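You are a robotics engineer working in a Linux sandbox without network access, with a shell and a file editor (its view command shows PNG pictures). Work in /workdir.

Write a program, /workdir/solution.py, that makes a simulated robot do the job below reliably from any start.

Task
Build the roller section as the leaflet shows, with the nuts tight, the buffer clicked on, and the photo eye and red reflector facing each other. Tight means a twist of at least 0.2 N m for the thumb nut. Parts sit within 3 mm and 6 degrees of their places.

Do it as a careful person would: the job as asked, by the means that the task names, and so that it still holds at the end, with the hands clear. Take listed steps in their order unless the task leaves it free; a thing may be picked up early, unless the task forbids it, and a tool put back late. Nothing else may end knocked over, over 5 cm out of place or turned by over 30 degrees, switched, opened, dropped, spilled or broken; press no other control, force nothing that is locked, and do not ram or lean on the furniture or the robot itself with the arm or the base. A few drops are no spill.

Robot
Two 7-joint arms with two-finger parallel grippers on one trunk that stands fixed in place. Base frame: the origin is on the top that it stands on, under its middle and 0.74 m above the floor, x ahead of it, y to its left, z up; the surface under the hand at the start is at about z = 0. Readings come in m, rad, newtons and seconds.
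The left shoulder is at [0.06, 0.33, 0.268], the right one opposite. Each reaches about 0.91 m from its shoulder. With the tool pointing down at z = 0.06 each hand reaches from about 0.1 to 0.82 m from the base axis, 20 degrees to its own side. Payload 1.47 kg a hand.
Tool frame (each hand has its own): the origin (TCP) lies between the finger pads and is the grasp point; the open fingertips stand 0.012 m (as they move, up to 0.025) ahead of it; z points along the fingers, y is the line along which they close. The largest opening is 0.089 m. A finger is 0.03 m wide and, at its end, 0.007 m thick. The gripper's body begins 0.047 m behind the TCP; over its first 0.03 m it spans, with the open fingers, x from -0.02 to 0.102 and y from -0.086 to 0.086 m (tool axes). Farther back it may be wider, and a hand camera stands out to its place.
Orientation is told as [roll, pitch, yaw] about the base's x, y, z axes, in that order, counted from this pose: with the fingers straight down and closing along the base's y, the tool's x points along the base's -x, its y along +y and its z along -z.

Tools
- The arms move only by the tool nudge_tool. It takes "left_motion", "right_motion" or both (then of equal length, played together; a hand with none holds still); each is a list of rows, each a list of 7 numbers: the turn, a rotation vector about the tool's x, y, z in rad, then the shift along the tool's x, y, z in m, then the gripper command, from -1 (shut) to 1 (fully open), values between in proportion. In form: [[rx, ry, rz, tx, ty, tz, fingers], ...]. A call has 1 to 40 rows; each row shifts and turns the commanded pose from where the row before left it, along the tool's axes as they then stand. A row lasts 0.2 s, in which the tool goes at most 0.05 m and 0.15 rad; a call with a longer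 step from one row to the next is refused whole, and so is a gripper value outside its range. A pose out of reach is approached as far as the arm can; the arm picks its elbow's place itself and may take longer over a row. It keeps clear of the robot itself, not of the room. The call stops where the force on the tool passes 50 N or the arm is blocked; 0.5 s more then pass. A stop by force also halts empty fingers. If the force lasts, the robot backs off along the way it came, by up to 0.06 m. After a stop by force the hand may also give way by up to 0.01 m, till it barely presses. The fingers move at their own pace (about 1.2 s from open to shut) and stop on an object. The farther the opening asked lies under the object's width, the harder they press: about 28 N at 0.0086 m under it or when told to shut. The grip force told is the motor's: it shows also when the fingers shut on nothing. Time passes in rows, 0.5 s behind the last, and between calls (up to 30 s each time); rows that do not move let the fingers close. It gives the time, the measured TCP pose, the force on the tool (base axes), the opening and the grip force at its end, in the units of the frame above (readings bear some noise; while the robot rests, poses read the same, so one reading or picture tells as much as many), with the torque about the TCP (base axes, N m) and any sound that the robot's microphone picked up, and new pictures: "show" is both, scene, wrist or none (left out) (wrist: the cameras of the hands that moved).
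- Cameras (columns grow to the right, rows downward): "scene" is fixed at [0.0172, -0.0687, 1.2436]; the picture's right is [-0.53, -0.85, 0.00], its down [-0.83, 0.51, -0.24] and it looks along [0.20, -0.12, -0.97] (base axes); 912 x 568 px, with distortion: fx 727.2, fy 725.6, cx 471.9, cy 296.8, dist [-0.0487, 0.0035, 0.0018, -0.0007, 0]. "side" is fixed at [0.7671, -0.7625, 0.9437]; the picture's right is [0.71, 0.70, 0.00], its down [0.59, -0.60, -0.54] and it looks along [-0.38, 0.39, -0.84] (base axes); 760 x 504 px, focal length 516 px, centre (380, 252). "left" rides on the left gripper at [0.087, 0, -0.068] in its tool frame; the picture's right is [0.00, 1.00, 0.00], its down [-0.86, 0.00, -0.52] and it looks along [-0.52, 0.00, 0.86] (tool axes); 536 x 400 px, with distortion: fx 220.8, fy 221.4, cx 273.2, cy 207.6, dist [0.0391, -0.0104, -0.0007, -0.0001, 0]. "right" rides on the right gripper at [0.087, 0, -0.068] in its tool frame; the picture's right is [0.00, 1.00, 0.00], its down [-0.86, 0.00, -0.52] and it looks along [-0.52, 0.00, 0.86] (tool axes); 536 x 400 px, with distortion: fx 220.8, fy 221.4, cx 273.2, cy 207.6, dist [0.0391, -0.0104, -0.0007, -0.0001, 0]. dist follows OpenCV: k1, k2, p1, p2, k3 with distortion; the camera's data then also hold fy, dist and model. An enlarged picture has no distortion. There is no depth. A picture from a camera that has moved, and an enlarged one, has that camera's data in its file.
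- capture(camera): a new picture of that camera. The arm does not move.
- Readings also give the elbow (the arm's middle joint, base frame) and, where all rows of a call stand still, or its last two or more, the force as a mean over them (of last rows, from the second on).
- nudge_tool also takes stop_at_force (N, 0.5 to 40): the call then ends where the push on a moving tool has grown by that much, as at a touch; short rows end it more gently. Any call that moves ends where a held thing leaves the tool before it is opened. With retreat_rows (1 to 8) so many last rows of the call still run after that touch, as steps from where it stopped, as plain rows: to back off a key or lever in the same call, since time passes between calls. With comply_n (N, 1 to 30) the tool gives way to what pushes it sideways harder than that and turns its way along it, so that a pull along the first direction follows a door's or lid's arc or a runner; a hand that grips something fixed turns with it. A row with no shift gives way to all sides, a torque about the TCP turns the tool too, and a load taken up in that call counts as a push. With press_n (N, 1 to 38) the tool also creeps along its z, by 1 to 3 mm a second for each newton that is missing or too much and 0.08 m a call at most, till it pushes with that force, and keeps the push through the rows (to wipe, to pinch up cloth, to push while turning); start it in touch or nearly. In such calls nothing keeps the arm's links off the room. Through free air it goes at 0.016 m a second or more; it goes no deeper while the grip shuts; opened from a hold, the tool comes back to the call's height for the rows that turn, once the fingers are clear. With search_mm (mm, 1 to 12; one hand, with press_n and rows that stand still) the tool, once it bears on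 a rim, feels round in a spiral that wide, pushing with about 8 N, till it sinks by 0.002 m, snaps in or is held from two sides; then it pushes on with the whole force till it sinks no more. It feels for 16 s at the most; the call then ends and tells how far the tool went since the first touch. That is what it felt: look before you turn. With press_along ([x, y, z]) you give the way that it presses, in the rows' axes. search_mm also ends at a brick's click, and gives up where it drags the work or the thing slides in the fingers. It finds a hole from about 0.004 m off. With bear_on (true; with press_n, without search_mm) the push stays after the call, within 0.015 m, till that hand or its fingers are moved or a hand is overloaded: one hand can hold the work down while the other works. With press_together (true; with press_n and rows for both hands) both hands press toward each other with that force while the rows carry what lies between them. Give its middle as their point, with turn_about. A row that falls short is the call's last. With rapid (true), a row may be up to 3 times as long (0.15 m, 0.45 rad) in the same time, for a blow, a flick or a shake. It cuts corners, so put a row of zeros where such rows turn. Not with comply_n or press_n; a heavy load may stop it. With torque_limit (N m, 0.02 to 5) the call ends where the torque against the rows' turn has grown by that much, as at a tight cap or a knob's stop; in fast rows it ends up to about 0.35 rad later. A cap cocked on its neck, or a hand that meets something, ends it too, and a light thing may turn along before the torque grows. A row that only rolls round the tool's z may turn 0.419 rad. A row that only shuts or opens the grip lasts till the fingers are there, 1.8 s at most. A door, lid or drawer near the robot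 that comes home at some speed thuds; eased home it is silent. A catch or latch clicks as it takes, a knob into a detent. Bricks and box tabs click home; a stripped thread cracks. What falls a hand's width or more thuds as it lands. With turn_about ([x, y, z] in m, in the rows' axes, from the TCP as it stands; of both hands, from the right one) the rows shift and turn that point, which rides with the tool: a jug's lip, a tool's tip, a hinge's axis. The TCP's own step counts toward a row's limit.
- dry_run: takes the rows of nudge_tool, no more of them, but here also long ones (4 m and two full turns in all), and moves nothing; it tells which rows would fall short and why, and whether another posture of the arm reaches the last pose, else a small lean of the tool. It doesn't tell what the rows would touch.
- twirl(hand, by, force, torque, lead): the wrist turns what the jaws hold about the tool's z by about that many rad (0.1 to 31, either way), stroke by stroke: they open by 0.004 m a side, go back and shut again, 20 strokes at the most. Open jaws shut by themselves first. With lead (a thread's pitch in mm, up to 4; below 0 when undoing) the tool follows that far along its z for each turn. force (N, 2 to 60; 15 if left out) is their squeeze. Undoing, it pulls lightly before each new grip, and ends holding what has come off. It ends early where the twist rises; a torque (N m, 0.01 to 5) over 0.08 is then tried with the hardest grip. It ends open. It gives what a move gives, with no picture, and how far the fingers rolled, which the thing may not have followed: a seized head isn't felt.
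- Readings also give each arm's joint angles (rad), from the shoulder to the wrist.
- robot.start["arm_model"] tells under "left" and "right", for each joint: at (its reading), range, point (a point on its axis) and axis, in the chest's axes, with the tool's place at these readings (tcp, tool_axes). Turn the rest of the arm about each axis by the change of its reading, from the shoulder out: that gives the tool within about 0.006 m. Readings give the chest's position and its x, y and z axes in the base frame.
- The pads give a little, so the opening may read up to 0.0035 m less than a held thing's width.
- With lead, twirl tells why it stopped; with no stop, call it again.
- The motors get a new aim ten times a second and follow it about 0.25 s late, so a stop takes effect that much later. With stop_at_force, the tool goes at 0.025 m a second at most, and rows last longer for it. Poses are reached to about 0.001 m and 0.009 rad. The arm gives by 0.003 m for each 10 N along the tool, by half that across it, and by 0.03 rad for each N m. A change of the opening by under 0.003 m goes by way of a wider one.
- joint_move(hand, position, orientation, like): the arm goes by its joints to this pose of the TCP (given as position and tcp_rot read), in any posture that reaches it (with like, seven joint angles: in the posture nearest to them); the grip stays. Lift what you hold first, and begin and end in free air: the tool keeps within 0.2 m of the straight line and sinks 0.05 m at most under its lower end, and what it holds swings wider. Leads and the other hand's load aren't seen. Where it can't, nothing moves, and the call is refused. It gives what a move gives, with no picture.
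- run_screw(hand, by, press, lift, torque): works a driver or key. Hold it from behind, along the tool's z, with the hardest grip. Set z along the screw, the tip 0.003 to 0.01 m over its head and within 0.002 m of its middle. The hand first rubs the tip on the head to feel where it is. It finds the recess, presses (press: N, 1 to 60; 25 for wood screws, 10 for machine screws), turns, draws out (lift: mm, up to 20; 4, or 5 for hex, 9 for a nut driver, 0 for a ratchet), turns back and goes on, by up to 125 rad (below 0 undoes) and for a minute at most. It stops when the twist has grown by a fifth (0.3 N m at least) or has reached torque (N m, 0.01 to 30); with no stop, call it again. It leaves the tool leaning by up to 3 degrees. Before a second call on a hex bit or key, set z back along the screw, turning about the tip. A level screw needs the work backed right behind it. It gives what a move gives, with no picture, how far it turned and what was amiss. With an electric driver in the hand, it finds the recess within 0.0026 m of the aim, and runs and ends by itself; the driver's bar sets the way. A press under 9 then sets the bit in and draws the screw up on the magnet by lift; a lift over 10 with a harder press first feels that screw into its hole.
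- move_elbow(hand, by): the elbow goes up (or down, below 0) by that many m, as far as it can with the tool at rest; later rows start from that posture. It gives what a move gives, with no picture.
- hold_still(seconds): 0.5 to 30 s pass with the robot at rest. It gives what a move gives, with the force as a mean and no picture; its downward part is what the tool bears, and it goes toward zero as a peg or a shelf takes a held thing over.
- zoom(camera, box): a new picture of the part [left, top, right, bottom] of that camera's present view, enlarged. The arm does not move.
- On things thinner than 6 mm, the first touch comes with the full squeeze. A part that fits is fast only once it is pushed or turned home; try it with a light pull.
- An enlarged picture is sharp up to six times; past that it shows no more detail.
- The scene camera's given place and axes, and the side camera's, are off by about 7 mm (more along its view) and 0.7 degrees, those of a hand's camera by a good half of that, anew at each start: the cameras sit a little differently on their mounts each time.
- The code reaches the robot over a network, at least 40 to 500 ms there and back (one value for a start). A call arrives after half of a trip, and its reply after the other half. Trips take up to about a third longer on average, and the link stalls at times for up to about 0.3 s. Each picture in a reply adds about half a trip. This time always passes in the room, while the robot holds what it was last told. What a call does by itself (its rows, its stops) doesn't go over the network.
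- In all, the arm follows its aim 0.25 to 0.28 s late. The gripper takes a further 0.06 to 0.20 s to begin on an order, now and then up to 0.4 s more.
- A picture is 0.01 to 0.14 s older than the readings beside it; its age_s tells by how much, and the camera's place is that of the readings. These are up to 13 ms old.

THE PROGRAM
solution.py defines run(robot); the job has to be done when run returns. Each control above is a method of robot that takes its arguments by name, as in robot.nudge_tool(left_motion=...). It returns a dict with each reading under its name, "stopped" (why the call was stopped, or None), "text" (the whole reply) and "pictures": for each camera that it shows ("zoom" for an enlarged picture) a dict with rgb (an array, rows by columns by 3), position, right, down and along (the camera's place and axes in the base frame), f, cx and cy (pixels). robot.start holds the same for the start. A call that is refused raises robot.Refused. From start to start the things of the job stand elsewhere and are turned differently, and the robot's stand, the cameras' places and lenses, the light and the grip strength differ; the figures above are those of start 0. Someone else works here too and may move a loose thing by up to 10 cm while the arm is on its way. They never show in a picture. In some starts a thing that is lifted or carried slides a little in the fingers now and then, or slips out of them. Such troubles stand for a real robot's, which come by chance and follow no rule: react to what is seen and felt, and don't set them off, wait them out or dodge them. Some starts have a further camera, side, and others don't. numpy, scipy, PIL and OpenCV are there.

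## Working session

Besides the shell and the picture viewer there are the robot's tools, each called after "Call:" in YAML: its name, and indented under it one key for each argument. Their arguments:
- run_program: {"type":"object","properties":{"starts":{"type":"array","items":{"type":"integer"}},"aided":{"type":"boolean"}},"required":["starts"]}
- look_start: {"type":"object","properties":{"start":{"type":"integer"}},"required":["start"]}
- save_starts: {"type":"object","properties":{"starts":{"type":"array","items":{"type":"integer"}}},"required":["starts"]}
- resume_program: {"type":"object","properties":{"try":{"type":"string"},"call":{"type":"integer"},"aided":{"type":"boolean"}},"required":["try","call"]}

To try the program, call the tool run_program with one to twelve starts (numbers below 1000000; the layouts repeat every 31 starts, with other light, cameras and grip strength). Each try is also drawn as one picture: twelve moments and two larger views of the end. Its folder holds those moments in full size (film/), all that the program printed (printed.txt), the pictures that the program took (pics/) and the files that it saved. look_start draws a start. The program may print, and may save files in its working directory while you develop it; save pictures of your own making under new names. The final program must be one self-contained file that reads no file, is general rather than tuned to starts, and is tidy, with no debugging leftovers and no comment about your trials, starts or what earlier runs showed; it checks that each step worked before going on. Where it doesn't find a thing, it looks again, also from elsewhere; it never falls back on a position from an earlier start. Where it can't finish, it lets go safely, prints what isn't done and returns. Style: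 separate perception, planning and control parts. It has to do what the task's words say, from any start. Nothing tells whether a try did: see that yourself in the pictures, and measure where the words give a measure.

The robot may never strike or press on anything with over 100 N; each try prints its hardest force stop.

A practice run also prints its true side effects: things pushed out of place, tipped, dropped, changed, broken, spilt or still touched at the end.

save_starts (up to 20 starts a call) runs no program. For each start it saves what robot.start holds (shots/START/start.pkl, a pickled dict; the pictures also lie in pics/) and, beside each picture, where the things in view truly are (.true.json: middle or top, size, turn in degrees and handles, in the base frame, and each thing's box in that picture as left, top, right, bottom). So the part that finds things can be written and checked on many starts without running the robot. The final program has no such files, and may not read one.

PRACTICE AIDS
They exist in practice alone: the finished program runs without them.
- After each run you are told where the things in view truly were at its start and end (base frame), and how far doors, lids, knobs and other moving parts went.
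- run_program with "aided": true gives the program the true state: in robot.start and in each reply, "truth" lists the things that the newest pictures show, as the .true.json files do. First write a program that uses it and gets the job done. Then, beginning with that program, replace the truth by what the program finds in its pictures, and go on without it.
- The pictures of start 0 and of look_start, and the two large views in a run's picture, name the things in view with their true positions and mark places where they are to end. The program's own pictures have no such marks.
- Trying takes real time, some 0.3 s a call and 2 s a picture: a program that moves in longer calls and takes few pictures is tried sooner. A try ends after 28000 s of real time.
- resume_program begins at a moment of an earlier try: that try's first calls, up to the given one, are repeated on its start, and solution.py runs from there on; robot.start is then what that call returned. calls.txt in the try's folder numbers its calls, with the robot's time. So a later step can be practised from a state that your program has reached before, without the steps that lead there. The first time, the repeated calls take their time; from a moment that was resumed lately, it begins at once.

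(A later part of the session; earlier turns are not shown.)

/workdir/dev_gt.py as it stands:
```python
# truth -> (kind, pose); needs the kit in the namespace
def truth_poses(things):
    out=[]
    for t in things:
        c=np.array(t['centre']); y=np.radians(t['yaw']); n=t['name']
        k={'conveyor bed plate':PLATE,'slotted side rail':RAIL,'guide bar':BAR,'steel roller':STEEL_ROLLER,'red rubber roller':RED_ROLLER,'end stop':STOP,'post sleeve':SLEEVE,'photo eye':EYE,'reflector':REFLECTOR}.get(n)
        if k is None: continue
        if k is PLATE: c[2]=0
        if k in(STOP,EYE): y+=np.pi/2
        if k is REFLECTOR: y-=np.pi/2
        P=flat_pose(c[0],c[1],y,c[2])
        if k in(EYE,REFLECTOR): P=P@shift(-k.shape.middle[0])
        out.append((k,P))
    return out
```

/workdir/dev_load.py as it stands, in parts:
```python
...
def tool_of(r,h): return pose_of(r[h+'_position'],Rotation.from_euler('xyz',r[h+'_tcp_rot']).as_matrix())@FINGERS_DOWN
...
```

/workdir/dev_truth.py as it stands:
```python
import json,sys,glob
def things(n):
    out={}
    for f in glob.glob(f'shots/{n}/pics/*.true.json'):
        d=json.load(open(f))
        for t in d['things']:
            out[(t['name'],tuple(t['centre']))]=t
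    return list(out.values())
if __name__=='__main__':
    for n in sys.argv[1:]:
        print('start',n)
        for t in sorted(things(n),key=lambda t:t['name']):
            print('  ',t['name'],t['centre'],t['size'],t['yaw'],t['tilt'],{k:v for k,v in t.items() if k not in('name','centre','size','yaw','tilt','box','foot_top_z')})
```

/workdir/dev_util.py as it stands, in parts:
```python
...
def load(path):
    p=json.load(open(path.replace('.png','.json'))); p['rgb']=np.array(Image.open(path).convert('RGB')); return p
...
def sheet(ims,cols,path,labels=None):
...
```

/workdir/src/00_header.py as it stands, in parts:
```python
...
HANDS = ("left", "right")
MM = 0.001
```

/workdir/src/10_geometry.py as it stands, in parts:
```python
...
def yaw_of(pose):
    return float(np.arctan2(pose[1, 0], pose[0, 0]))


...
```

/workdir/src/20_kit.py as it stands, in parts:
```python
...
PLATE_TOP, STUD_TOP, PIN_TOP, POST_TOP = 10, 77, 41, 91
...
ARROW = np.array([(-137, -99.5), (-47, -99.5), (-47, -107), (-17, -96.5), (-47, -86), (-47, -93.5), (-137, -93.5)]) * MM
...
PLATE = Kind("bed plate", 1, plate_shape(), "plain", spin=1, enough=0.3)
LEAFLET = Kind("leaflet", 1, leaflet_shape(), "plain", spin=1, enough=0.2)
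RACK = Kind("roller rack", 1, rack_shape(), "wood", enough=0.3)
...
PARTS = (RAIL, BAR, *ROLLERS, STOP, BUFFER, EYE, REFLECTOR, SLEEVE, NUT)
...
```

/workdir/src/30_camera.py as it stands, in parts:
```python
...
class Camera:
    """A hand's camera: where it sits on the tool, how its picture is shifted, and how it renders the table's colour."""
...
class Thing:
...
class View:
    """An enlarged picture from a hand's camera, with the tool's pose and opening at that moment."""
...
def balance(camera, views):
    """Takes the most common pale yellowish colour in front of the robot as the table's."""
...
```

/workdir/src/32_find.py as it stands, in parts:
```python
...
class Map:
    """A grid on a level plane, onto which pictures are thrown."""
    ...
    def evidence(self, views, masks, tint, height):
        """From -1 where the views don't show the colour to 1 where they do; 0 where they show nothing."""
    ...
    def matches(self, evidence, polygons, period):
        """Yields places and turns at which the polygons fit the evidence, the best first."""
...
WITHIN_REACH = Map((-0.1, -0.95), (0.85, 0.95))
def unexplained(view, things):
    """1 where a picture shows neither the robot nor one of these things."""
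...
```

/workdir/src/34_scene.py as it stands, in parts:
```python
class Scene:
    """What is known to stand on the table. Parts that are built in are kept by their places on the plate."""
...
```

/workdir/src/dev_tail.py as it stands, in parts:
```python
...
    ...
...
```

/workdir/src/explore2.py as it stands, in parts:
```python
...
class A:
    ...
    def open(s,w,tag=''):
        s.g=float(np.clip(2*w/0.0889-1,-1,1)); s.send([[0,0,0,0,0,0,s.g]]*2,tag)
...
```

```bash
    """Where a part in this pose begins and ends along a direction."""
    along = moved(pose, kind.shape.corners) @ direction
    return along.min(), along.max()


def closing_directions(kind, pose):
    """The level directions along which the fingers can close on a part, each with a cost."""
    if upright(kind, pose) and kind.spin >= 4:
        return [((pose @ spin)[:3, 1], 0.0) for spin in spins(kind.spin)]
    return [(way * pose[:3, axis], 0.0 if axis == 1 else 1.0) for axis in range(3) for way in (1, -1)
            if abs(pose[2, axis]) < 0.5 and kind.shape.high[axis] - kind.shape.low[axis] < WIDEST - 4 * MM]


def quarter_turns(kind, pose, most=3):
    """How often a part must be picked up and laid on another face before it stands upright."""
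    if upright(kind, pose):
        return 0
    if most == 0 or np.ptp(extent(kind, pose, UP)) > 0.1:
        return np.inf
    return 1 + min((quarter_turns(kind, turn(*direction * np.pi / 2) @ pose, most - 1)
                    for direction, _ in closing_directions(kind, pose)), default=np.inf)


@dataclass(eq=False)
class Grasp:
    """A way to hold a part: hold is the tool's pose in the part's axes, and tip the quarter turn that is to follow."""
    kind: Kind
    hold: np.ndarray
    width: float
    cost: float
    tip: float = 0.0


def grasp_on(kind, pose, closing, lean, offset, tip=0.0):
    """The grasp with the fingers closing along this direction and leaning about it, or None if the pads would miss.

    The fingers are raised where they would touch the ground, now or after the part is tipped."""
    axes = pose_of(rotation=np.column_stack([np.cross(closing, -UP), closing, -UP])) @ turn(y=lean)
    across, forward = axes[:3, 0], axes[:3, 2]
    near, far = extent(kind, pose, closing)
    depth = kind.depth if lean == 0 and upright(kind, pose) else max(kind.depth, 7 * MM)
    tips = pose[:3, 3] + closing * ((near + far) / 2 - pose[:3, 3] @ closing) + depth * forward + offset * across
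    for up in (UP, turn(*-tip * closing)[:3, 2]):
        lowest = tips @ up - 0.015 * abs(across @ up)
        tips = tips + up * max(0.0, extent(kind, pose, up)[0] + 2 * MM - lowest)
    tool = shift(*(tips - tip_reach(far - near) * forward)) @ axes
    skin = moved(inverse(tool) @ pose, kind.shape.skin)
    if (tip_reach(far - near) - skin[np.abs(skin[:, 0]) < 0.012, 2]).max(initial=0.0) < 7 * MM:
        return None
    return Grasp(kind, inverse(pose) @ tool, far - near, 3 * abs(lean) * (tip == 0) + 50 * abs(offset), tip)


def grasps_on(thing, leaning):
    """The grasps from above; with leaning, those from a slant. A fallen part gets those that bring it nearer upright."""
    kind, pose = thing.kind, thing.pose
    turns = quarter_turns(kind, pose)
    for closing, cost in closing_directions(kind, pose):
        closing = unit(closing * (1, 1, 0))
        if turns == 0:
            offsets = kind.offsets if cost == 0 else (0.0,)
            ways = itertools.product(np.radians([-30, -15, 15, 30, 45] if leaning else [0]), offsets, [0.0])
        else:
            ways = [(np.radians(lean) - (tip > 0) * tip - (tip < 0) * 0 + 0, 0.0, tip) for tip in (np.pi / 2, -np.pi / 2) for lean in (55, 62)
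                    if leaning and quarter_turns(kind, turn(*closing * tip) @ pose) < turns]
        for lean, offset, tip in ways:
            grasp = grasp_on(kind, pose, closing, lean, offset, tip)
            if grasp:
                grasp.cost += cost
                yield grasp


@dataclass(eq=False)
class Access:
    """How a hand gets to a tool pose: from which hover, and how wide its fingers are there when they are open."""
    hand: str
    tool: np.ndarray
    hover: np.ndarray
    opening: float
    cost: float


@dataclass(eq=False)
class Transfer:
    """One hand takes a thing and brings it to a target pose: its place, or a spot from which it can go on."""
    thing: Thing
    grasp: Grasp
    pick: Access
    put: Access
    target: np.ndarray
    final: bool

    @property
    def cost(self):
        return self.grasp.cost + self.pick.cost + self.put.cost


PICK_GAPS, RELEASE_GAPS = (12 * MM, 8 * MM, 5 * MM, 3.5 * MM), (5 * MM, 2.5 * MM)


def access(room, hand, grasp, pose, gaps, least):
    """The way to a part in this pose with the best of the fingers' gaps, or None where there is no room for it."""
    tool = pose @ grasp.hold
    cost, hover = strain(hand, tool), hover_over(hand, tool, grasp.kind)
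    if cost == np.inf or hover is None:
        return None
    openings = [min(WIDEST, grasp.width + 2 * gap_) for gap_ in gaps]
    (fingers, body), opening = max(((room.round_hand(tool, opening), opening) for opening in openings),
                                   key=lambda entry: min(entry[0][0], entry[0][1] / 3))
    if fingers < least or body < 5 * MM:
        return None
    for above in (shift(z=0.03) @ tool, shift(z=0.06) @ tool, hover):
        spaces = room.round_hand(above, opening)
        if spaces[0] < least or spaces[1] < 5 * MM:
            return None
        body = min(body, spaces[1])
    crowding = 3 * max(0.0, 1 - fingers / (4 * least)) + 3 * max(0.0, 1 - body / (20 * MM))
    crowding += 2 * (SHOULDER_ROOM.round_hand(tool, opening)[1] < 2 * MM)
    return Access(hand, tool, hover, opening, cost + crowding)


class Planner:
    """Lists the transfers that bring a step's part to its place, or nearer to it, the best first."""

    def __init__(self, scene, step, busy_hand):
        self.scene, self.step, self.busy_hand = scene, step, busy_hand
        self.room = Room(scene.things)
        self.parts = [thing for thing in scene.loose if thing.kind is step.kind]
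        self.places = [scene.plate.pose @ step.place @ spin for spin in spins(step.kind.spin)]
        self._placings = {}

    def transfers(self):
        yield from self._best_first(self._direct(thing, self.room) for thing in self.parts)
        for leaning in (False, True):
            picks = [(thing, grasp, pick) for thing in self.parts for grasp in grasps_on(thing, leaning)
                     for pick in self._picks(thing, grasp, self.room)]
            for thing, grasp, pick in sorted(picks, key=lambda entry: entry[1].cost + entry[2].cost):
                yield from itertools.islice(self.set_downs(thing, grasp, pick), 1)

    def _best_first(self, groups):
        return sorted((transfer for group in groups for transfer in group),
                      key=lambda transfer: transfer.cost + 0.3 * (transfer.pick.hand != self.busy_hand))

    @staticmethod
    def _picks(thing, grasp, room):
        return filter(None, (access(room, hand, grasp, thing.pose, PICK_GAPS, 2 * MM) for hand in HANDS))

    def placing(self, hand, grasp, place):
        key = hand, (place @ grasp.hold).round(4).tobytes()
        if key not in self._placings:
            self._placings[key] = access(self.room, hand, grasp, place, RELEASE_GAPS, 0.6 * MM)
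        return self._placings[key]

    def _direct(self, thing, room):
        """The transfers that take a part straight to its place, one for each grasp and hand."""
        for grasp in grasps_on(thing, False):
            for hand in HANDS:
                puts = [(put, place) for place in self.places for put in [self.placing(hand, grasp, place)] if put]
                pick = puts and access(room, hand, grasp, thing.pose, PICK_GAPS, 2 * MM)
                if pick:
                    yield Transfer(thing, grasp, pick, *min(puts, key=lambda entry: entry[0].cost), True)

    def set_downs(self, thing, grasp, pick):
        """The transfers to free spots on the table from which a hand can go on."""
        kind, others = thing.kind, self.scene.without(thing)
        attitude = turn(*pick.tool[:3, 1] * grasp.tip) @ pose_of(rotation=thing.pose[:3, :3])
        for target in itertools.islice(self._spots(others, kind, attitude, pick.hand, grasp), 40):
            there = Thing(kind, standing(kind, target))
            room = Room(others + [there])
            put = access(room, pick.hand, grasp, target, RELEASE_GAPS[:1], 2 * MM)
            if put and (not upright(kind, target) or any(onward.cost < 6 for onward in self._direct(there, room))):
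                yield Transfer(thing, grasp, pick, put, target, False)

    def _spots(self, others, kind, attitude, hand, grasp):
        """Poses of a part on the table, those with the most room and the easiest reach first."""
        area = Map((0.1, max(self.scene.table.low[1] + 0.05, -0.6)), (0.62, min(self.scene.table.high[1] - 0.05, 0.6)), 4 * MM)
        free = area.free_space(Room(others).points)
        hands = [each for each in HANDS if in_reach(each, shift(z=0.1) @ self.places[0] @ FINGERS_DOWN)]
        places = np.array(list(itertools.product(*(np.arange(low, high, 0.02) for low, high in zip(area.low, area.high)))))
        reaches = {each: np.linalg.norm(places - SHOULDERS[each][:2], axis=1) for each in HANDS}
        awkward = {each: 15 * np.maximum(np.abs(reach - 0.43) - 0.13, 0.0) for each, reach in reaches.items()}
        costs = awkward[hand] + np.min([awkward[each] for each in hands or HANDS], axis=0)
        found = []
        for yaw in np.arange(0, 2 * np.pi, np.pi / 8):
            rest = turn(z=yaw - yaw_of(attitude @ grasp.hold)) @ laid(kind, attitude)
            outline = moved(rest, kind.shape.skin[::max(1, len(kind.shape.skin) // 120)])[:, :2]
            spaces = sample(free, (places[:, None] + outline - area.low) / area.cell, cv2.BORDER_CONSTANT).min(axis=1)
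            total = np.where(spaces > 0.012, costs + 40 * np.maximum(0.06 - spaces, 0.0), np.inf)
            for index in np.argsort(total)[:8]:
                target = shift(*places[index]) @ rest
                found.append((total[index] + strain(hand, target @ grasp.hold), target))
        return [target for cost, target in sorted(found, key=lambda entry: entry[0]) if cost < np.inf]
E
./py - <<'E'
def sub(path,a,b,n=1):
    s=open(path).read(); assert a in s,(path,a); open(path,'w').write(s.replace(a,b) if n==0 else s.replace(a,b,n))
sub('src/25_robot.py','''CAMERA_MOUNT =''','''WRIST_BEHIND, WRIST_ASIDE = 0.247, 0.076
FINGER_BOXES = 6
CAMERA_MOUNT =''')
s=open('src/25_robot.py').read()
a=s.index('@lru_cache(maxsize=None)\ndef hand_boxes'); b=s.index('def stand_shape')
s=s[:a]+'''@lru_cache(maxsize=None)
def hand_boxes(opening_mm):
    """The hand as boxes, each a lower and an upper corner in the tool's axes: the fingers first, then the rest."""
    half, tip = opening_mm / 2, tip_reach(opening_mm * MM) / MM
    side = [((-15, 15), (half, half + 7.5), (tip - 14, tip)), ((-15, 15), (half, half + 13.5), (tip - 38, tip - 14)),
            ((-15, 15), (half, half + 24), (tip - 52, tip - 38)), ((-18, 18), (half, 50 + 0.6 * half), (-50, tip - 52))]
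    sides = [ranges for x, (y0, y1), z in side for ranges in ((x, (y0, y1), z), (x, (-y1, -y0), z))]
    body = [((-27, 27), (-60 - 0.6 * half, 60 + 0.6 * half), (-85, -47)), ((-40, 40), (-54, 54), (-170, -85)),
            ((-58, -34), (-15, 15), (-120, -80)), ((20, 113), (-20, 20), (-104, -62)), ((-46, 46), (-46, 46), (-300, -170))]
    return np.array(sides + body).transpose(0, 2, 1) * MM


@lru_cache(maxsize=None)
def finger_shape(opening_mm):
    """The parts of the hand that its own camera sees."""
    return Shape([box(*corners.T / MM) for corners in hand_boxes(opening_mm)[:9]], step=0.05)


'''+s[b:]
open('src/25_robot.py','w').write(s)
sub('src/32_find.py','''    def stencil(self''','''    def free_space(self, points):
        """How far each cell is from the nearest of the points, as seen from above."""
        cells = np.round((points[:, :2] - self.low) / self.cell).astype(int)
        cells = cells[((cells >= 0) & (cells < self.size)).all(axis=1)]
        empty = np.ones(self.size[::-1], np.uint8)
        empty[cells[:, 1], cells[:, 0]] = 0
        empty = cv2.morphologyEx(empty, cv2.MORPH_OPEN, np.ones((11, 11), np.uint8))
        return cv2.distanceTransform(empty, cv2.DIST_L2, 5) * np.float32(self.cell)

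    def stencil(self''')
sub('src/32_find.py','''def ground_levels''','''def standing(kind, pose):
    """The same pose of a part, told right side up where it is the same upside down."""
    return pose @ FLIP if kind.flips and pose[2, 2] < -0.9 else pose


def ground_levels''')
sub('src/40_plan.py','''[(np.radians(lean) - (tip > 0) * tip - (tip < 0) * 0 + 0, 0.0, tip) for tip in (np.pi / 2, -np.pi / 2) for lean in (55, 62)
''','''[(np.radians(lean) - max(tip, 0.0), 0.0, tip) for tip in (np.pi / 2, -np.pi / 2) for lean in (55, 62)
''')
sub('src/40_plan.py','''    middle = (start + end) / 2
    for height''','''    for height''')
E
cat > src/50_arm.py <<'E'


# ======================================================================================================================
# Control: one arm
# ======================================================================================================================

SHUT = -1.0
MOST_ROWS = 40


class Trouble(Exception):
    """Something did not go as planned; the step may be tried again."""


class Link:
    """The robot and its latest readings."""

    def __init__(self, robot):
        self.robot, self.reading = robot, robot.start

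    def call(self, name, **arguments):
        """Calls a control that gives readings, and returns why it stopped, if it did."""
        self.reading = getattr(self.robot, name)(**arguments)
        return self.reading["stopped"]


class Arm:
    def __init__(self, link, hand):
        self.link, self.hand, self.camera = link, hand, Camera()
        self.lens = link.robot.start["pictures"][hand]
        self.aim, self.grip = self.pose, self._grip_for(self.opening)

    def _read(self, name):
        return self.link.reading[f"{self.hand}_{name}"]

    @property
    def pose(self):
        return pose_of(self._read("position"), Rotation.from_euler("xyz", self._read("tcp_rot")).as_matrix()) @ FINGERS_DOWN

    @property
    def opening(self):
        return self._read("opening")

    @property
    def polar(self):
        """The polar pose, with the roll counted the way the last joint has really turned."""
        polar = to_polar(self.hand, self.pose)
        joint = OUTWARD[self.hand] * self._read("joint angles")[6]
        polar[3] = joint + wrapped(polar[3] - joint)
        return polar

    @staticmethod
    def _grip_for(opening):
        return float(np.clip(2 * opening / WIDEST - 1, SHUT, 1.0))

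    def _rows(self, poses, longest=ROW_SHIFT, widest=ROW_TURN):
        """Rows through the poses. They start from the measured pose, which takes out the error of the last move."""
        here = between(self.aim, self.pose, 0.5)
        here[:3, 3] = self.pose[:3, 3]
        rows = []
        for pose in poses:
            distance, angle = gap(here, pose)
            count, start = max(1, int(np.ceil(max(distance / longest, angle / widest) - 0.05))), here
            for k in range(count):
                there = between(start, pose, (k + 1) / count)
                change = inverse(here) @ there
                rows.append([*map(float, rotation_vector(change)), *map(float, change[:3, 3]), self.grip])
                here = there
        return rows

    def _still(self, count):
        return [[0.0] * 6 + [self.grip]] * count

    def _play(self, rows, **options):
        for first in range(0, len(rows), MOST_ROWS):
            stopped = self.link.call("nudge_tool", **{f"{self.hand}_motion": rows[first:first + MOST_ROWS]}, **options)
            if stopped:
                self.aim = self.pose
                return stopped
        return None

    def reaches(self, poses):
        """Asks the robot whether the tool can go through these poses from where it is."""
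        rows = self._rows(poses, np.inf, np.inf)
        return f"{self.hand} hand would fall short" not in self.link.robot.dry_run(**{f"{self.hand}_motion": rows})

    def move(self, *poses):
        """Goes through the poses in free air."""
        stopped = self._play(self._rows(poses) + self._still(2))
        distance, angle = gap(self.pose, poses[-1])
        if stopped or distance > 0.015 or angle > 0.08:
            self.aim = self.pose
            raise Trouble(f"the {self.hand} arm did not get where it should ({stopped or 'it fell short'})")
        self.aim = poses[-1]

    def settle(self, *poses, tolerance=0.7 * MM):
        """Goes through the poses and corrects the last one until it is met."""
        self.move(*poses)
        for _ in range(3):
            if np.linalg.norm((self.pose - poses[-1])[:2, 3]) < tolerance and gap(self.pose, poses[-1])[1] < 0.007:
                break
            self.move(poses[-1])

    def lower(self, height, force):
        """Goes straight down to this height, or till it meets this force. Tells how far above the height it ended."""
        goal = between(self.aim, self.pose, 0.5)
        goal[:3, 3] = (*self.pose[:2, 3], height)
        if not self._play(self._rows([goal], 0.01) + self._still(1), stop_at_force=force):
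            self.aim = goal
        return self.pose[2, 3] - height

    def lift(self, distance):
        self.move(shift(z=distance) @ pose_of(self.pose[:3, 3], self.aim[:3, :3]))

    def press(self, force, rows=2, **options):
        """Pushes straight down with this force."""
        stopped = self._play(self._still(rows), press_n=force, press_along=(-self.pose[2, :3]).tolist(), **options)
        self.aim = self.pose
        return stopped

    def set_opening(self, opening, wait=True):
        """Without wait, the fingers go there during the next move."""
        self.grip = self._grip_for(opening)
        if wait:
            self._play(self._still(2))

    def twirl(self, torque, lead):
        stopped = self.link.call("twirl", hand=self.hand, by=31, force=15, torque=torque, lead=lead)
        self.aim, self.grip = self.pose, self._grip_for(self.opening)
        return stopped

    def look(self, points=None):
        """An enlarged view of these points, or else of the table under the hand."""
        size = np.array(self.lens["rgb"].shape[1::-1])
        centre = np.array([self.lens["cx"], self.lens["cy"]])
        middle, half = np.array([size[0] / 2, 0.0]), size / 3.6
        if points is not None:
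            local = moved(inverse(self.pose @ self.camera.mount), points)
            pixels = np.clip(local[:, :2] / np.maximum(local[:, 2:], 0.01) * self.lens["f"] + centre, 0, size)
            middle = (pixels.min(axis=0) + pixels.max(axis=0)) / 2
            half = size / 2 * np.clip(((np.ptp(pixels, axis=0) + 50) / size).max(), 0.3, 0.85)
        middle = np.clip(middle, half, size - half)
        reply = self.link.robot.zoom(camera=self.hand, box=[round(float(edge)) for edge in (*(middle - half), *(middle + half))])
        return View(reply["pictures"]["zoom"], self.camera, self.pose, self.opening)
E
cat > src/60_build.py <<'E'


# ======================================================================================================================
# Control: the job
# ======================================================================================================================

SURVEY = ((0.5, 55), (0.5, 5), (0.5, -45), (0.27, -65), (0.27, 0), (0.27, 70))
PARKED = 0.5, 85
ATTEMPTS = 10
NUT_TORQUE, NUT_PITCH = 0.3, 1.0


class Impossible(Exception):
    """The job can't be finished."""


@dataclass(eq=False)
class Load:
    """A part in the fingers. seen is its pose in the tool's axes as the camera last showed it."""
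    kind: Kind
    hold: np.ndarray
    width: float
    seen: np.ndarray


class Builder:
    def __init__(self, robot):
        self.link = Link(robot)
        self.arms = {hand: Arm(self.link, hand) for hand in HANDS}
        self.arm, self.scene, self.load = None, None, None

    # Getting about

    def use(self, hand):
        """Makes this the working hand, with the other one out of its way."""
        if self.arm is not self.arms[hand]:
            self.arm = self.arms[other(hand)]
            self.swing(*PARKED)
            self.arm = self.arms[hand]

    def swing(self, reach, bearing):
        """Goes high over the table to this reach and this bearing (degrees outward) from the shoulder."""
        self.travel(from_polar(self.arm.hand, [reach, OUTWARD[self.arm.hand] * np.radians(bearing), SURVEY_HEIGHT, 0, 0, 0]))

    def way(self, start, end, opening, load=None, absent=None):
        room = Room(self.scene.without(absent) if self.scene else [])
        return route(room, self.arm.hand, start, to_polar(self.arm.hand, end), opening, load)

    def travel(self, end, opening=None):
        arm = self.arm
        poses = self.way(arm.polar, end, max(arm.opening, opening or 0.0), self.load)
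        if poses is None:
            raise Trouble(f"there is no clear way for the {arm.hand} arm")
        if opening:
            arm.set_opening(opening, wait=False)
        arm.move(*poses)

    def view_of(self, position, height=SURVEY_HEIGHT, roll=0.0):
        """A view from as nearly above this position as the working arm gets."""
        polar = to_polar(self.arm.hand, shift(*position[:2], height) @ FINGERS_DOWN)
        polar[0], polar[3] = np.clip(polar[0], 0.27, 0.58 if height > 0.3 else 0.62), roll
        self.travel(from_polar(self.arm.hand, polar))
        return self.arm.look()

    # Looking

    def survey(self):
        """Views of the whole table from both hands."""
        views = []
        for hand in HANDS if self.arm is not self.arms["right"] else HANDS[::-1]:
            self.use(hand)
            for reach, bearing in SURVEY:
                self.swing(reach, bearing)
                views.append(self.arm.look())
        return views

    def plate_views(self, plate):
        """Views of the plate from opposite sides with each hand."""
        views = []
        for hand in (self.arm.hand, other(self.arm.hand)):
            self.use(hand)
            for roll in (1.5, 0.0, -1.5):
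                views.append(self.view_of(plate.pose[:3, 3], 0.29 if roll else 0.2, roll))
        return views

    def get_bearings(self):
        views = self.survey()
        for arm in self.arms.values():
            balance(arm.camera, [view for view in views if view.camera is arm.camera])
        plate = find_plate(views)
        if plate is None:
            views += self.survey()
            plate = find_plate(views)
        if plate is None:
            raise Impossible("the bed plate was not found")
        calibrate([plate], views, loose=True)
        self.scene = Scene(plate, views)
        views += self.plate_views(plate)
        calibrate([plate], views, loose=True)
        self.scene.take_stock(views)
        calibrate([plate] + [thing for thing in self.scene.loose if thing.score > 0.6 and thing.kind in (RAIL, BAR, STOP)], views)

    def look_round(self):
        """Checks the loose things under the hand, and looks for any that have gone from where they were."""
        view = self.arm.look()
        for thing in self.scene.refresh(view):
            print(f"{thing.kind.name}: no longer where it was")
            self.seek(thing.kind, thing.pose[:3, 3], [view])
        return view

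    def seek(self, kind, position, views=()):
        """Looks for a lacking part round a position, from one side after another."""
        views = list(views)
        for roll in (0.0, 1.6, -1.6):
            views.append(self.view_of(position, roll=roll))
            self.scene.add_parts(views, [kind], self.scene.table.around(position, 0.2 + kind.shape.radius), fallen=True)
            if self.scene.lacking(kind) <= 0:
                return

    def complete_stock(self, kind):
        if self.scene.lacking(kind) > 0:
            self.scene.add_parts(self.survey(), [kind], fallen=True)
        if not any(thing.kind is kind for thing in self.scene.loose):
            raise Trouble(f"no {kind.name} was found")

    def check_load(self):
        """Makes sure that the part is still held, and notes how it has slid."""
        arm, load = self.arm, self.load
        if arm.opening < load.width - 6 * MM:
            raise Trouble(f"the {load.kind.name} has left the fingers")
        guess = arm.pose @ load.seen
        found = find_in_hand(load.kind, guess, arm.look(moved(guess, load.kind.shape.corners)))
        distance, angle = gap(guess, found.pose)
        if found.score > 0.25 and (distance > 1.2 * MM or angle * load.kind.shape.radius > 1.5 * MM):
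            seen = inverse(arm.pose) @ found.pose
            change = seen @ inverse(load.seen)
            load.hold = load.hold @ inverse(shift(change[0, 3], 0.0, change[2, 3]) @ turn(y=rotation_vector(change)[1]))
            load.seen = seen
        return Thing(load.kind, arm.pose @ inverse(load.hold))

    # Handling parts

    def choose(self, step):
        """The best transfer that the robot confirms to be in reach."""
        for transfer in itertools.islice(Planner(self.scene, step, self.arm.hand).transfers(), 40):
            self.use(transfer.pick.hand)
            pick, put = transfer.pick, transfer.put
            going = self.way(self.arm.polar, pick.hover, pick.opening)
            carrying = self.way(to_polar(pick.hand, pick.hover), put.hover, transfer.grasp.width, transfer.grasp, transfer.thing)
            if going and carrying and self.arm.reaches([*thinned(going), pick.tool, pick.hover, *thinned(carrying), put.tool]):
                return transfer
        raise Trouble(f"no way was found to bring the {step.kind.name} to its place")

    def pick(self, transfer):
        """Takes the part. Tells False if it has been moved, so that a new plan is needed."""
        arm, thing, grasp = self.arm, transfer.thing, transfer.grasp
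        self.travel(transfer.pick.hover, transfer.pick.opening)
        planned = thing.pose
        self.look_round()
        distance, angle = gap(planned, thing.pose)
        if thing not in self.scene.loose or distance > 4 * MM or (angle > 0.1 and thing.kind is not NUT):
            return False
        if thing.kind is NUT:
            thing.pose = pose_of(thing.pose[:3, 3], planned[:3, :3])
        if gap(arm.pose, transfer.pick.hover)[0] > 0.02:
            self.travel(transfer.pick.hover)
        tool = thing.pose @ grasp.hold
        arm.settle(shift(z=0.06) @ tool, tolerance=1.2 * MM)
        if arm.lower(tool[2, 3], 6) > 4 * MM:
            raise Trouble(f"the fingers met something above the {thing.kind.name}")
        arm.set_opening(0.0)
        if not -5 * MM < arm.opening - grasp.width < 2.5 * MM:
            arm.set_opening(transfer.pick.opening)
            raise Trouble(f"the fingers did not close on the {thing.kind.name}")
        error = inverse(tool) @ arm.pose
        hold = grasp.hold @ shift(error[0, 3], 0.0, error[2, 3]) @ turn(y=rotation_vector(error)[1])
        guess = arm.pose @ inverse(hold)
        found = find_in_hand(thing.kind, guess, arm.look(moved(guess, thing.kind.shape.corners)))
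        self.scene.loose.remove(thing)
        self.load = Load(thing.kind, hold, grasp.width, inverse(arm.pose) @ found.pose)
        arm.move(shift(z=0.06) @ tool, transfer.pick.hover)
        return True

    def let_go(self, put):
        self.arm.set_opening(put.opening)
        self.load = None
        self.rise(put.hover)

    def rise(self, hover):
        arm = self.arm
        arm.move(pose_of((*arm.pose[:2, 3], min(hover[2, 3], arm.pose[2, 3] + 0.09)), arm.aim[:3, :3]), hover)

    def set_down(self, put, target):
        arm, kind = self.arm, self.load.kind
        self.travel(put.hover)
        self.check_load()
        tool = target @ self.load.hold
        arm.settle(shift(z=0.05) @ tool, tolerance=2 * MM)
        if arm.lower(tool[2, 3] - 3 * MM, 4) > 15 * MM:
            raise Trouble(f"the {kind.name} met something on its way down")
        self.scene.loose.append(Thing(kind, standing(kind, target)))
        self.let_go(put)
        self.look_round()

    def build_in(self, step, put, target):
        arm, scene = self.arm, self.scene
        place = inverse(scene.plate.pose) @ target
        self.travel(put.hover)
        for _ in range(4):
            held = self.check_load()
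            if not scene.refresh_plate(arm.look(), [held]):
                print("the plate was not recognised")
            if self.seat(step, scene.plate.pose @ place @ self.load.hold):
                break
            self.rise(put.hover)
        else:
            raise Trouble(f"the {step.kind.name} does not go into its place")
        if step.kind is NUT:
            self.tighten(scene.plate.pose @ place @ self.load.hold)
        self.let_go(put)
        self.verify(step)

    def seat(self, step, goal):
        """Brings the held part down into its place. Tells whether it went all the way; a nut only finds its thread."""
        arm = self.arm
        arm.settle(shift(z=step.entry + 6 * MM) @ goal)
        wanted = goal[2, 3] + (10.2 * MM if step.kind is NUT else 2 * MM)
        for _ in range(3):
            arm.lower(goal[2, 3] - 2 * MM, 8)
            if step.kind is BUFFER:
                arm.press(28, rows=8)
            if arm.pose[2, 3] < wanted and step.kind is not NUT:
                return True
            arm.press(8, search_mm=3 if step.kind is NUT else 4)
            if arm.pose[2, 3] < wanted:
                return True
        return False

    def tighten(self, goal):
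        for _ in range(14):
            stopped = self.arm.twirl(NUT_TORQUE, NUT_PITCH)
            if stopped and "torque" in stopped:
                return
        raise Trouble("the thumb nut did not get tight")

    def verify(self, step):
        scene, view = self.scene, self.arm.look()
        place = scene.plate.pose @ step.place
        freedom = np.array([4 * MM, 4 * MM, 4 * MM, 0.02, 0.02, 0.1])
        found = judged(step.kind, *fit(step.kind.shape, place, [view], scene.things, freedom), scene.things)
        print("  verify", round(found.score, 2), np.round((inverse(scene.plate.pose) @ (found.pose - place))[:3, 3] / MM, 1))
        scene.built.append(step)

    def recover(self):
        """Frees the hand after trouble."""
        arm = self.arm
        if self.load and arm.opening < self.load.width - 6 * MM:
            kind, self.load = self.load.kind, None
            arm.lift(max(0.0, TRAVEL_HEIGHT - arm.pose[2, 3]))
            self.seek(kind, arm.pose[:3, 3])
        elif self.load:
            raise Impossible("recovery with a load is not written")
        else:
            arm.lift(max(0.0, TRAVEL_HEIGHT - arm.pose[2, 3]))

    def carry_out(self, step):
        for _ in range(ATTEMPTS):
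            try:
                self.complete_stock(step.kind)
                transfer = self.choose(step)
                if not self.pick(transfer):
                    continue
                if transfer.final:
                    self.build_in(step, transfer.put, transfer.target)
                    print(f"{step.name}: done")
                    return
                self.set_down(transfer.put, transfer.target)
            except Trouble as trouble:
                print(f"{step.name}: {trouble}")
                self.recover()
        raise Impossible(f"{step.name} could not be built in")

    def build(self):
        self.get_bearings()
        for step in STEPS:
            self.carry_out(step)
        self.swing(*PARKED)


def thinned(poses):
    return poses[::-max(3, len(poses) // 12 + 1)][::-1]


def run(robot):
    builder = Builder(robot)
    try:
        builder.build()
    except (Impossible, Trouble) as reason:
        print("Not finished:", reason)
E
cat > src/dev_tail.py <<'E'


# ---- development recorder
import pickle, time, traceback
DEV = dict(MODE)


class Recorder:
    def __init__(self, robot):
        self._robot, self.start, self.Refused = robot, robot.start, robot.Refused
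        self.log = [("start", {}, self._slim(robot.start))]
        self.t = 0.0

    @staticmethod
    def _slim(reply):
        return {k: ({c: {a: b for a, b in p.items() if a != "rgb"} for c, p in v.items()} if k == "pictures" else v) for k, v in reply.items()}

    def __getattr__(self, name):
        def call(**kw):
            reply = getattr(self._robot, name)(**kw)
            self.log.append((name, kw, self._slim(reply)))
            self.t = reply.get("t", self.t)
            if len(self.log) % 25 == 0:
                self.save()
            return reply
        return call

    def save(self):
        pickle.dump(self.log, open("log.pkl", "wb"))


_run, _print = run, print


def run(robot):
    global print, STEPS
    rec = Recorder(robot)
    notes = open("notes.txt", "w", buffering=1)

    def print(*a):
        text = " ".join(map(str, a))
        notes.write(f"[{len(rec.log) - 1} t={rec.t:.0f} cpu={time.process_time():.0f}] {text}\n")
        if not text.startswith(" ") and not text.endswith(": done"):
            _print(f"[{len(rec.log) - 1}]", text[:200])
    if "steps" in DEV:
        STEPS = [STEPS[i] for i in DEV["steps"]]
    if DEV.get("quick"):
        def tighten(self, goal):
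            self.arm.twirl(NUT_TORQUE, NUT_PITCH)
        Builder.tighten = tighten
    init = Builder.__init__

    def keep(self, r):
        init(self, r); rec.builder = self
    Builder.__init__ = keep
    bearings = Builder.get_bearings

    def noted(self):
        bearings(self)
        pickle.dump(([(t.kind.name, t.pose, t.score) for t in self.scene.things], self.scene.table.low, self.scene.table.high,
                     {h: (a.camera.mount, a.camera.skew, a.camera.table_colour) for h, a in self.arms.items()}), open("scene.pkl", "wb"))
        print("stock lacking:", [k.name for k in (*PARTS, RACK) if self.scene.lacking(k) > 0], "weak:", [(t.kind.name, round(t.score, 2)) for t in self.scene.things if t.score < 0.5])
    Builder.get_bearings = noted
    try:
        _run(rec)
    except Exception:
        _print(traceback.format_exc()[-900:])
    print("end; built", len(rec.builder.scene.built) if rec.builder.scene else None, "t", round(rec.t), "cpu", round(time.process_time()))
    rec.save()
E
cat > mk <<'E'
#!/bin/sh
# ./mk            final build;  ./mk "dict(...)"  development build
cd /workdir; cat src/[0-9]*.py > solution.py
if [ -n "$1" ]; then sed "s/dict(MODE)/$1/" src/dev_tail.py >> solution.py; fi
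python3 -c "import ast;ast.parse(open('solution.py').read())" && wc -l solution.py
E
chmod +x mk; ./mk "dict(steps=[])"; ./py -c "import solution"
```

```text
1840 solution.py
```

```bash
cd /workdir && wc -l src/*
```

```text
   17 src/00_header.py
  179 src/10_geometry.py
  148 src/20_kit.py
   52 src/25_robot.py
  234 src/30_camera.py
  303 src/32_find.py
   80 src/34_scene.py
  315 src/40_plan.py
  144 src/50_arm.py
  299 src/60_build.py
   69 src/dev_tail.py
   68 src/explore2.py
   36 src/explore_base.py
 1944 total
```

Call:
run_program:
  starts: [5,8,9]
  aided: true

```text
start 5: the program ran to its end; ended at 128 s after 40 calls; force stops 0; side effects: none; picture: runs/014_start5/film.png
truly, at the start (base frame, m): conveyor bed plate middle [0.421, -0.048, 0.046], turned -84.0 degrees; slotted side rail middle [0.388, -0.289, 0.018], turned 3.0 degrees; guide bar middle [0.365, -0.399, 0.009], turned -2.0 degrees; slotted side rail middle [0.358, -0.348, 0.018], turned -3.0 degrees; guide bar middle [0.548, -0.479, 0.009], turned -8.0 degrees; steel roller middle [0.202, 0.272, 0.022], turned -88.0 degrees; steel roller middle [0.295, 0.274, 0.022], turned -88.0 degrees; steel roller middle [0.645, 0.364, 0.016], turned -9.0 degrees; red rubber roller middle [0.308, 0.481, 0.016], turned -178.0 degrees; steel roller middle [0.249, 0.273, 0.022], turned -88.0 degrees; red rubber roller middle [0.388, 0.277, 0.022], turned -88.0 degrees; end stop middle [0.247, 0.414, 0.031], turned -86.0 degrees; post sleeve middle [0.247, -0.035, 0.028], turned 22.0 degrees; post sleeve middle [0.133, -0.121, 0.028], turned -32.0 degrees; photo eye middle [0.096, 0.033, 0.011], turned -25.0 degrees; reflector middle [0.091, 0.222, 0.011], turned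 -165.0 degrees
truly, at the end (base frame, m): conveyor bed plate middle [0.421, -0.048, 0.046], turned -84.0 degrees; slotted side rail middle [0.388, -0.289, 0.018], turned 3.0 degrees; guide bar middle [0.365, -0.399, 0.009], turned -2.0 degrees; slotted side rail middle [0.358, -0.348, 0.018], turned -3.0 degrees; guide bar middle [0.548, -0.479, 0.009], turned -8.0 degrees; steel roller middle [0.202, 0.272, 0.022], turned -88.0 degrees; steel roller middle [0.295, 0.274, 0.022], turned -88.0 degrees; steel roller middle [0.645, 0.364, 0.016], turned -9.0 degrees; red rubber roller middle [0.308, 0.481, 0.016], turned -178.0 degrees; steel roller middle [0.249, 0.273, 0.022], turned -88.0 degrees; red rubber roller middle [0.388, 0.277, 0.022], turned -88.0 degrees; end stop middle [0.247, 0.414, 0.031], turned -86.0 degrees; post sleeve middle [0.247, -0.035, 0.028], turned 22.0 degrees; post sleeve middle [0.133, -0.121, 0.028], turned -32.0 degrees; photo eye middle [0.096, 0.033, 0.011], turned -25.0 degrees; reflector middle [0.091, 0.222, 0.011], turned -165.0 degrees
[39] stock lacking: ['steel roller'] weak: [('roller rack', 0.43), ('thumb nut', 0.47)]
[40] end; built 0 t 128 cpu 37

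start 8: the program ran to its end; ended at 112 s after 51 calls; force stops 0; side effects: none; picture: runs/014_start8/film.png
truly, at the start (base frame, m): conveyor bed plate middle [0.437, -0.037, 0.046], turned -89.0 degrees; slotted side rail middle [0.344, -0.257, 0.018], turned -2.0 degrees; guide bar middle [0.36, -0.341, 0.009], turned 0.0 degrees; slotted side rail middle [0.378, -0.306, 0.018], turned -1.0 degrees; guide bar middle [0.351, -0.383, 0.009], turned 177.0 degrees; steel roller middle [0.318, 0.544, 0.016], turned 16.0 degrees; steel roller middle [0.377, 0.292, 0.022], turned -92.0 degrees; steel roller middle [0.516, 0.288, 0.022], turned -92.0 degrees; red rubber roller middle [0.399, 0.415, 0.016], turned -8.0 degrees; steel roller middle [0.33, 0.293, 0.022], turned -92.0 degrees; red rubber roller middle [0.102, 0.172, 0.016], turned -20.0 degrees; end stop middle [0.234, 0.444, 0.031], turned -108.0 degrees; post sleeve middle [0.236, -0.167, 0.028], turned 12.0 degrees; post sleeve middle [0.188, 0.095, 0.028], turned -133.0 degrees; photo eye middle [0.206, -0.004, 0.011], turned -166.0 degrees; reflector middle [0.232, -0.113, 0.011], turned -21.0 degrees
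truly, at the end (base frame, m): conveyor bed plate middle [0.437, -0.037, 0.046], turned -89.0 degrees; slotted side rail middle [0.344, -0.257, 0.018], turned -2.0 degrees; guide bar middle [0.36, -0.341, 0.009], turned 0.0 degrees; slotted side rail middle [0.378, -0.306, 0.018], turned -1.0 degrees; guide bar middle [0.351, -0.383, 0.009], turned 177.0 degrees; steel roller middle [0.318, 0.544, 0.016], turned 16.0 degrees; steel roller middle [0.377, 0.292, 0.022], turned -92.0 degrees; steel roller middle [0.516, 0.288, 0.022], turned -92.0 degrees; red rubber roller middle [0.399, 0.415, 0.016], turned -8.0 degrees; steel roller middle [0.33, 0.293, 0.022], turned -92.0 degrees; red rubber roller middle [0.102, 0.172, 0.016], turned -20.0 degrees; end stop middle [0.234, 0.444, 0.031], turned -108.0 degrees; post sleeve middle [0.236, -0.167, 0.028], turned 12.0 degrees; post sleeve middle [0.188, 0.095, 0.028], turned -133.0 degrees; photo eye middle [0.206, -0.004, 0.011], turned -166.0 degrees; reflector middle [0.232, -0.113, 0.011], turned -21.0 degrees
[51] Not finished: the bed plate was not found
[51] end; built None t 111 cpu 16

start 9: the program ran to its end; ended at 133 s after 40 calls; force stops 0; side effects: none; picture: runs/014_start9/film.png
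truly, at the start (base frame, m): conveyor bed plate middle [0.434, -0.022, 0.046], turned -92.0 degrees; slotted side rail middle [0.283, -0.244, 0.018], turned 2.0 degrees; guide bar middle [0.46, -0.48, 0.009], turned -6.0 degrees; slotted side rail middle [0.365, -0.348, 0.018], turned -177.0 degrees; guide bar middle [0.483, -0.423, 0.009], turned 0.0 degrees; steel roller middle [0.466, 0.501, 0.016], turned -54.0 degrees; steel roller middle [0.396, 0.305, 0.022], turned -88.0 degrees; steel roller middle [0.535, 0.309, 0.022], turned -88.0 degrees; red rubber roller middle [0.442, 0.306, 0.022], turned -88.0 degrees; steel roller middle [0.349, 0.303, 0.022], turned -88.0 degrees; red rubber roller middle [0.489, 0.308, 0.022], turned -88.0 degrees; end stop middle [0.276, 0.444, 0.031], turned -84.0 degrees; post sleeve middle [0.178, -0.299, 0.028], turned -80.0 degrees; post sleeve middle [0.483, -0.244, 0.028], turned 143.0 degrees; photo eye middle [0.263, -0.136, 0.011], turned -153.0 degrees; reflector middle [0.183, 0.288, 0.011], turned 172.0 degrees
truly, at the end (base frame, m): conveyor bed plate middle [0.434, -0.022, 0.046], turned -92.0 degrees; slotted side rail middle [0.283, -0.244, 0.018], turned 2.0 degrees; guide bar middle [0.46, -0.48, 0.009], turned -6.0 degrees; slotted side rail middle [0.365, -0.348, 0.018], turned -177.0 degrees; guide bar middle [0.483, -0.423, 0.009], turned 0.0 degrees; steel roller middle [0.466, 0.501, 0.016], turned -54.0 degrees; steel roller middle [0.396, 0.305, 0.022], turned -88.0 degrees; steel roller middle [0.535, 0.309, 0.022], turned -88.0 degrees; red rubber roller middle [0.442, 0.306, 0.022], turned -88.0 degrees; steel roller middle [0.349, 0.303, 0.022], turned -88.0 degrees; red rubber roller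 middle [0.489, 0.308, 0.022], turned -88.0 degrees; end stop middle [0.276, 0.444, 0.031], turned -84.0 degrees; post sleeve middle [0.178, -0.299, 0.028], turned -80.0 degrees; post sleeve middle [0.483, -0.244, 0.028], turned 143.0 degrees; photo eye middle [0.263, -0.136, 0.011], turned -153.0 degrees; reflector middle [0.183, 0.288, 0.011], turned 172.0 degrees
[39] stock lacking: [] weak: [('leaflet', 0.47), ('roller rack', 0.49)]
[40] end; built 0 t 133 cpu 33
```

```bash
cd /workdir && cat >> dev_load.py <<'E'
from PIL import Image
import os,json
def load_log(run):
    run=glob.glob(f'/workdir/runs/{run}')[0]
    log=pickle.load(open(run+'/log.pkl','rb')); pics=sorted(glob.glob(run+'/pics/*_zoom.png'),key=lambda f:int(os.path.basename(f).split('_')[0])); k=0
    for e in log:
        if e[0]=='zoom': e[2]['pictures']['zoom']['file']=pics[k]; k+=1
    return log
def picture(e):
    p=dict(e[2]['pictures']['zoom']); p['rgb']=np.array(Image.open(p['file']).convert('RGB')); return p
def views_of(run,first=0,last=10**9,calibrated=False):
    log=load_log(run); cams={h:Camera() for h in HANDS}; V=[]
    if calibrated:
        for h,c in load_scene(run)[1].items(): cams[h]=c
    for i,e in enumerate(log):
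        if 'left_position' in e[2]: r=e[2]
        if e[0]=='zoom' and first<=i<=last:
            h=e[1]['camera']; v=View(picture(e),cams[h],tool_of(r,h),r[h+'_opening']); v.hand=h; v.n=i; v.truth=e[2].get('truth'); V.append(v)
    return cams,V
KINDS={k.name:k for k in (*PARTS,RACK,PLATE,LEAFLET)}
def load_scene(run):
    T,lo,hi,C=pickle.load(open(glob.glob(f'/workdir/runs/{run}')[0]+'/scene.pkl','rb'))
    T=[Thing(KINDS[n],p,s) for n,p,s in T]
    sc=Scene.__new__(Scene); sc.plate=T[0]; sc.built=[]; sc.table=Map(lo,hi); sc.leaflet=next((t for t in T if t.kind is LEAFLET),None)
    sc.loose=[t for t in T if t.kind not in(PLATE,LEAFLET)]
    return sc,{h:Camera(*c) for h,c in C.items()}
class Diverged(BaseException): pass
class Replay:
    """Plays a log back to the program."""
    class Refused(Exception): pass
    def __init__(s,run,until=10**9):
        s.log=load_log(run); s.i=0; s.until=until; s.start=dict(s.log[0][2])
        for p in s.start['pictures'].values(): p['rgb']=np.zeros((400,536,3),np.uint8)
    def __getattr__(s,name):
        def call(**kw):
            s.i+=1
            if s.i>=min(len(s.log),s.until) or s.log[s.i][0]!=name: raise Diverged(s.i,name)
            e=s.log[s.i]
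            return dict(e[2],pictures={'zoom':picture(e)}) if name=='zoom' else e[2]
        return call
E
cat > /tmp/g.py <<'E'
exec(open('dev_load.py').read())
cams,V=views_of('014_start8'); V=V[:12]
for h in HANDS: balance(cams[h],[v for v in V if v.hand==h]); print(cams[h].table_colour)
area = Map(WITHIN_REACH.low, WITHIN_REACH.high, 2 * MM)
ev = area.evidence(V, [unexplained(view, []) for view in V], "red", PLATE_TOP * MM)
middle = ARROW.mean(axis=0)
for s in itertools.islice(area.matches(ev, [(ARROW[[0, 1, 5, 6]] - middle), (ARROW[2:5] - middle)], 2 * np.pi),12): print(s[:2,3],yaw_of(s))
sheet([v.rgb for v in V]+[np.ascontiguousarray((ev.T[::-1,::-1]+1)*127)[:400,200:736]],4,'pics/s.png')
print(V[0].truth[:2] if isinstance(V[0].truth,list) else V[0].truth)
E
./py /tmp/g.py
```

```text
[1.11 1.   0.79]
[1.06 1.   0.8 ]
[0.39 0.4 ] 2.96705961227417
[0.1  0.18] -0.3490660826312466
[0.41 0.4 ] -0.0872662703143521
[0.12 0.17] -0.4363325277911587
[0.42 0.42] -0.17453271547426422
[0.39 0.42] 2.96705961227417
[0.08 0.19] 2.7925267219543457
[0.07 0.17] 2.7052602767944336
[0.06 0.19] 2.879793167114258
[0.43 0.4 ] -0.0872662703143521
[0.37 0.4 ] 2.96705961227417
[0.37 0.42] 2.96705961227417
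[{'name': 'conveyor bed plate', 'centre': [0.437, -0.037, 0.046], 'size': [0.363, 0.224, 0.091], 'yaw': -89.0, 'tilt': 0, 'foot_top_z': [0.0, 0.091]}, {'name': 'slotted side rail', 'centre': [0.344, -0.257, 0.018], 'size': [0.316, 0.016, 0.036], 'yaw': -2.0, 'tilt': 0, 'foot_top_z': [0.0, 0.036]}]
```

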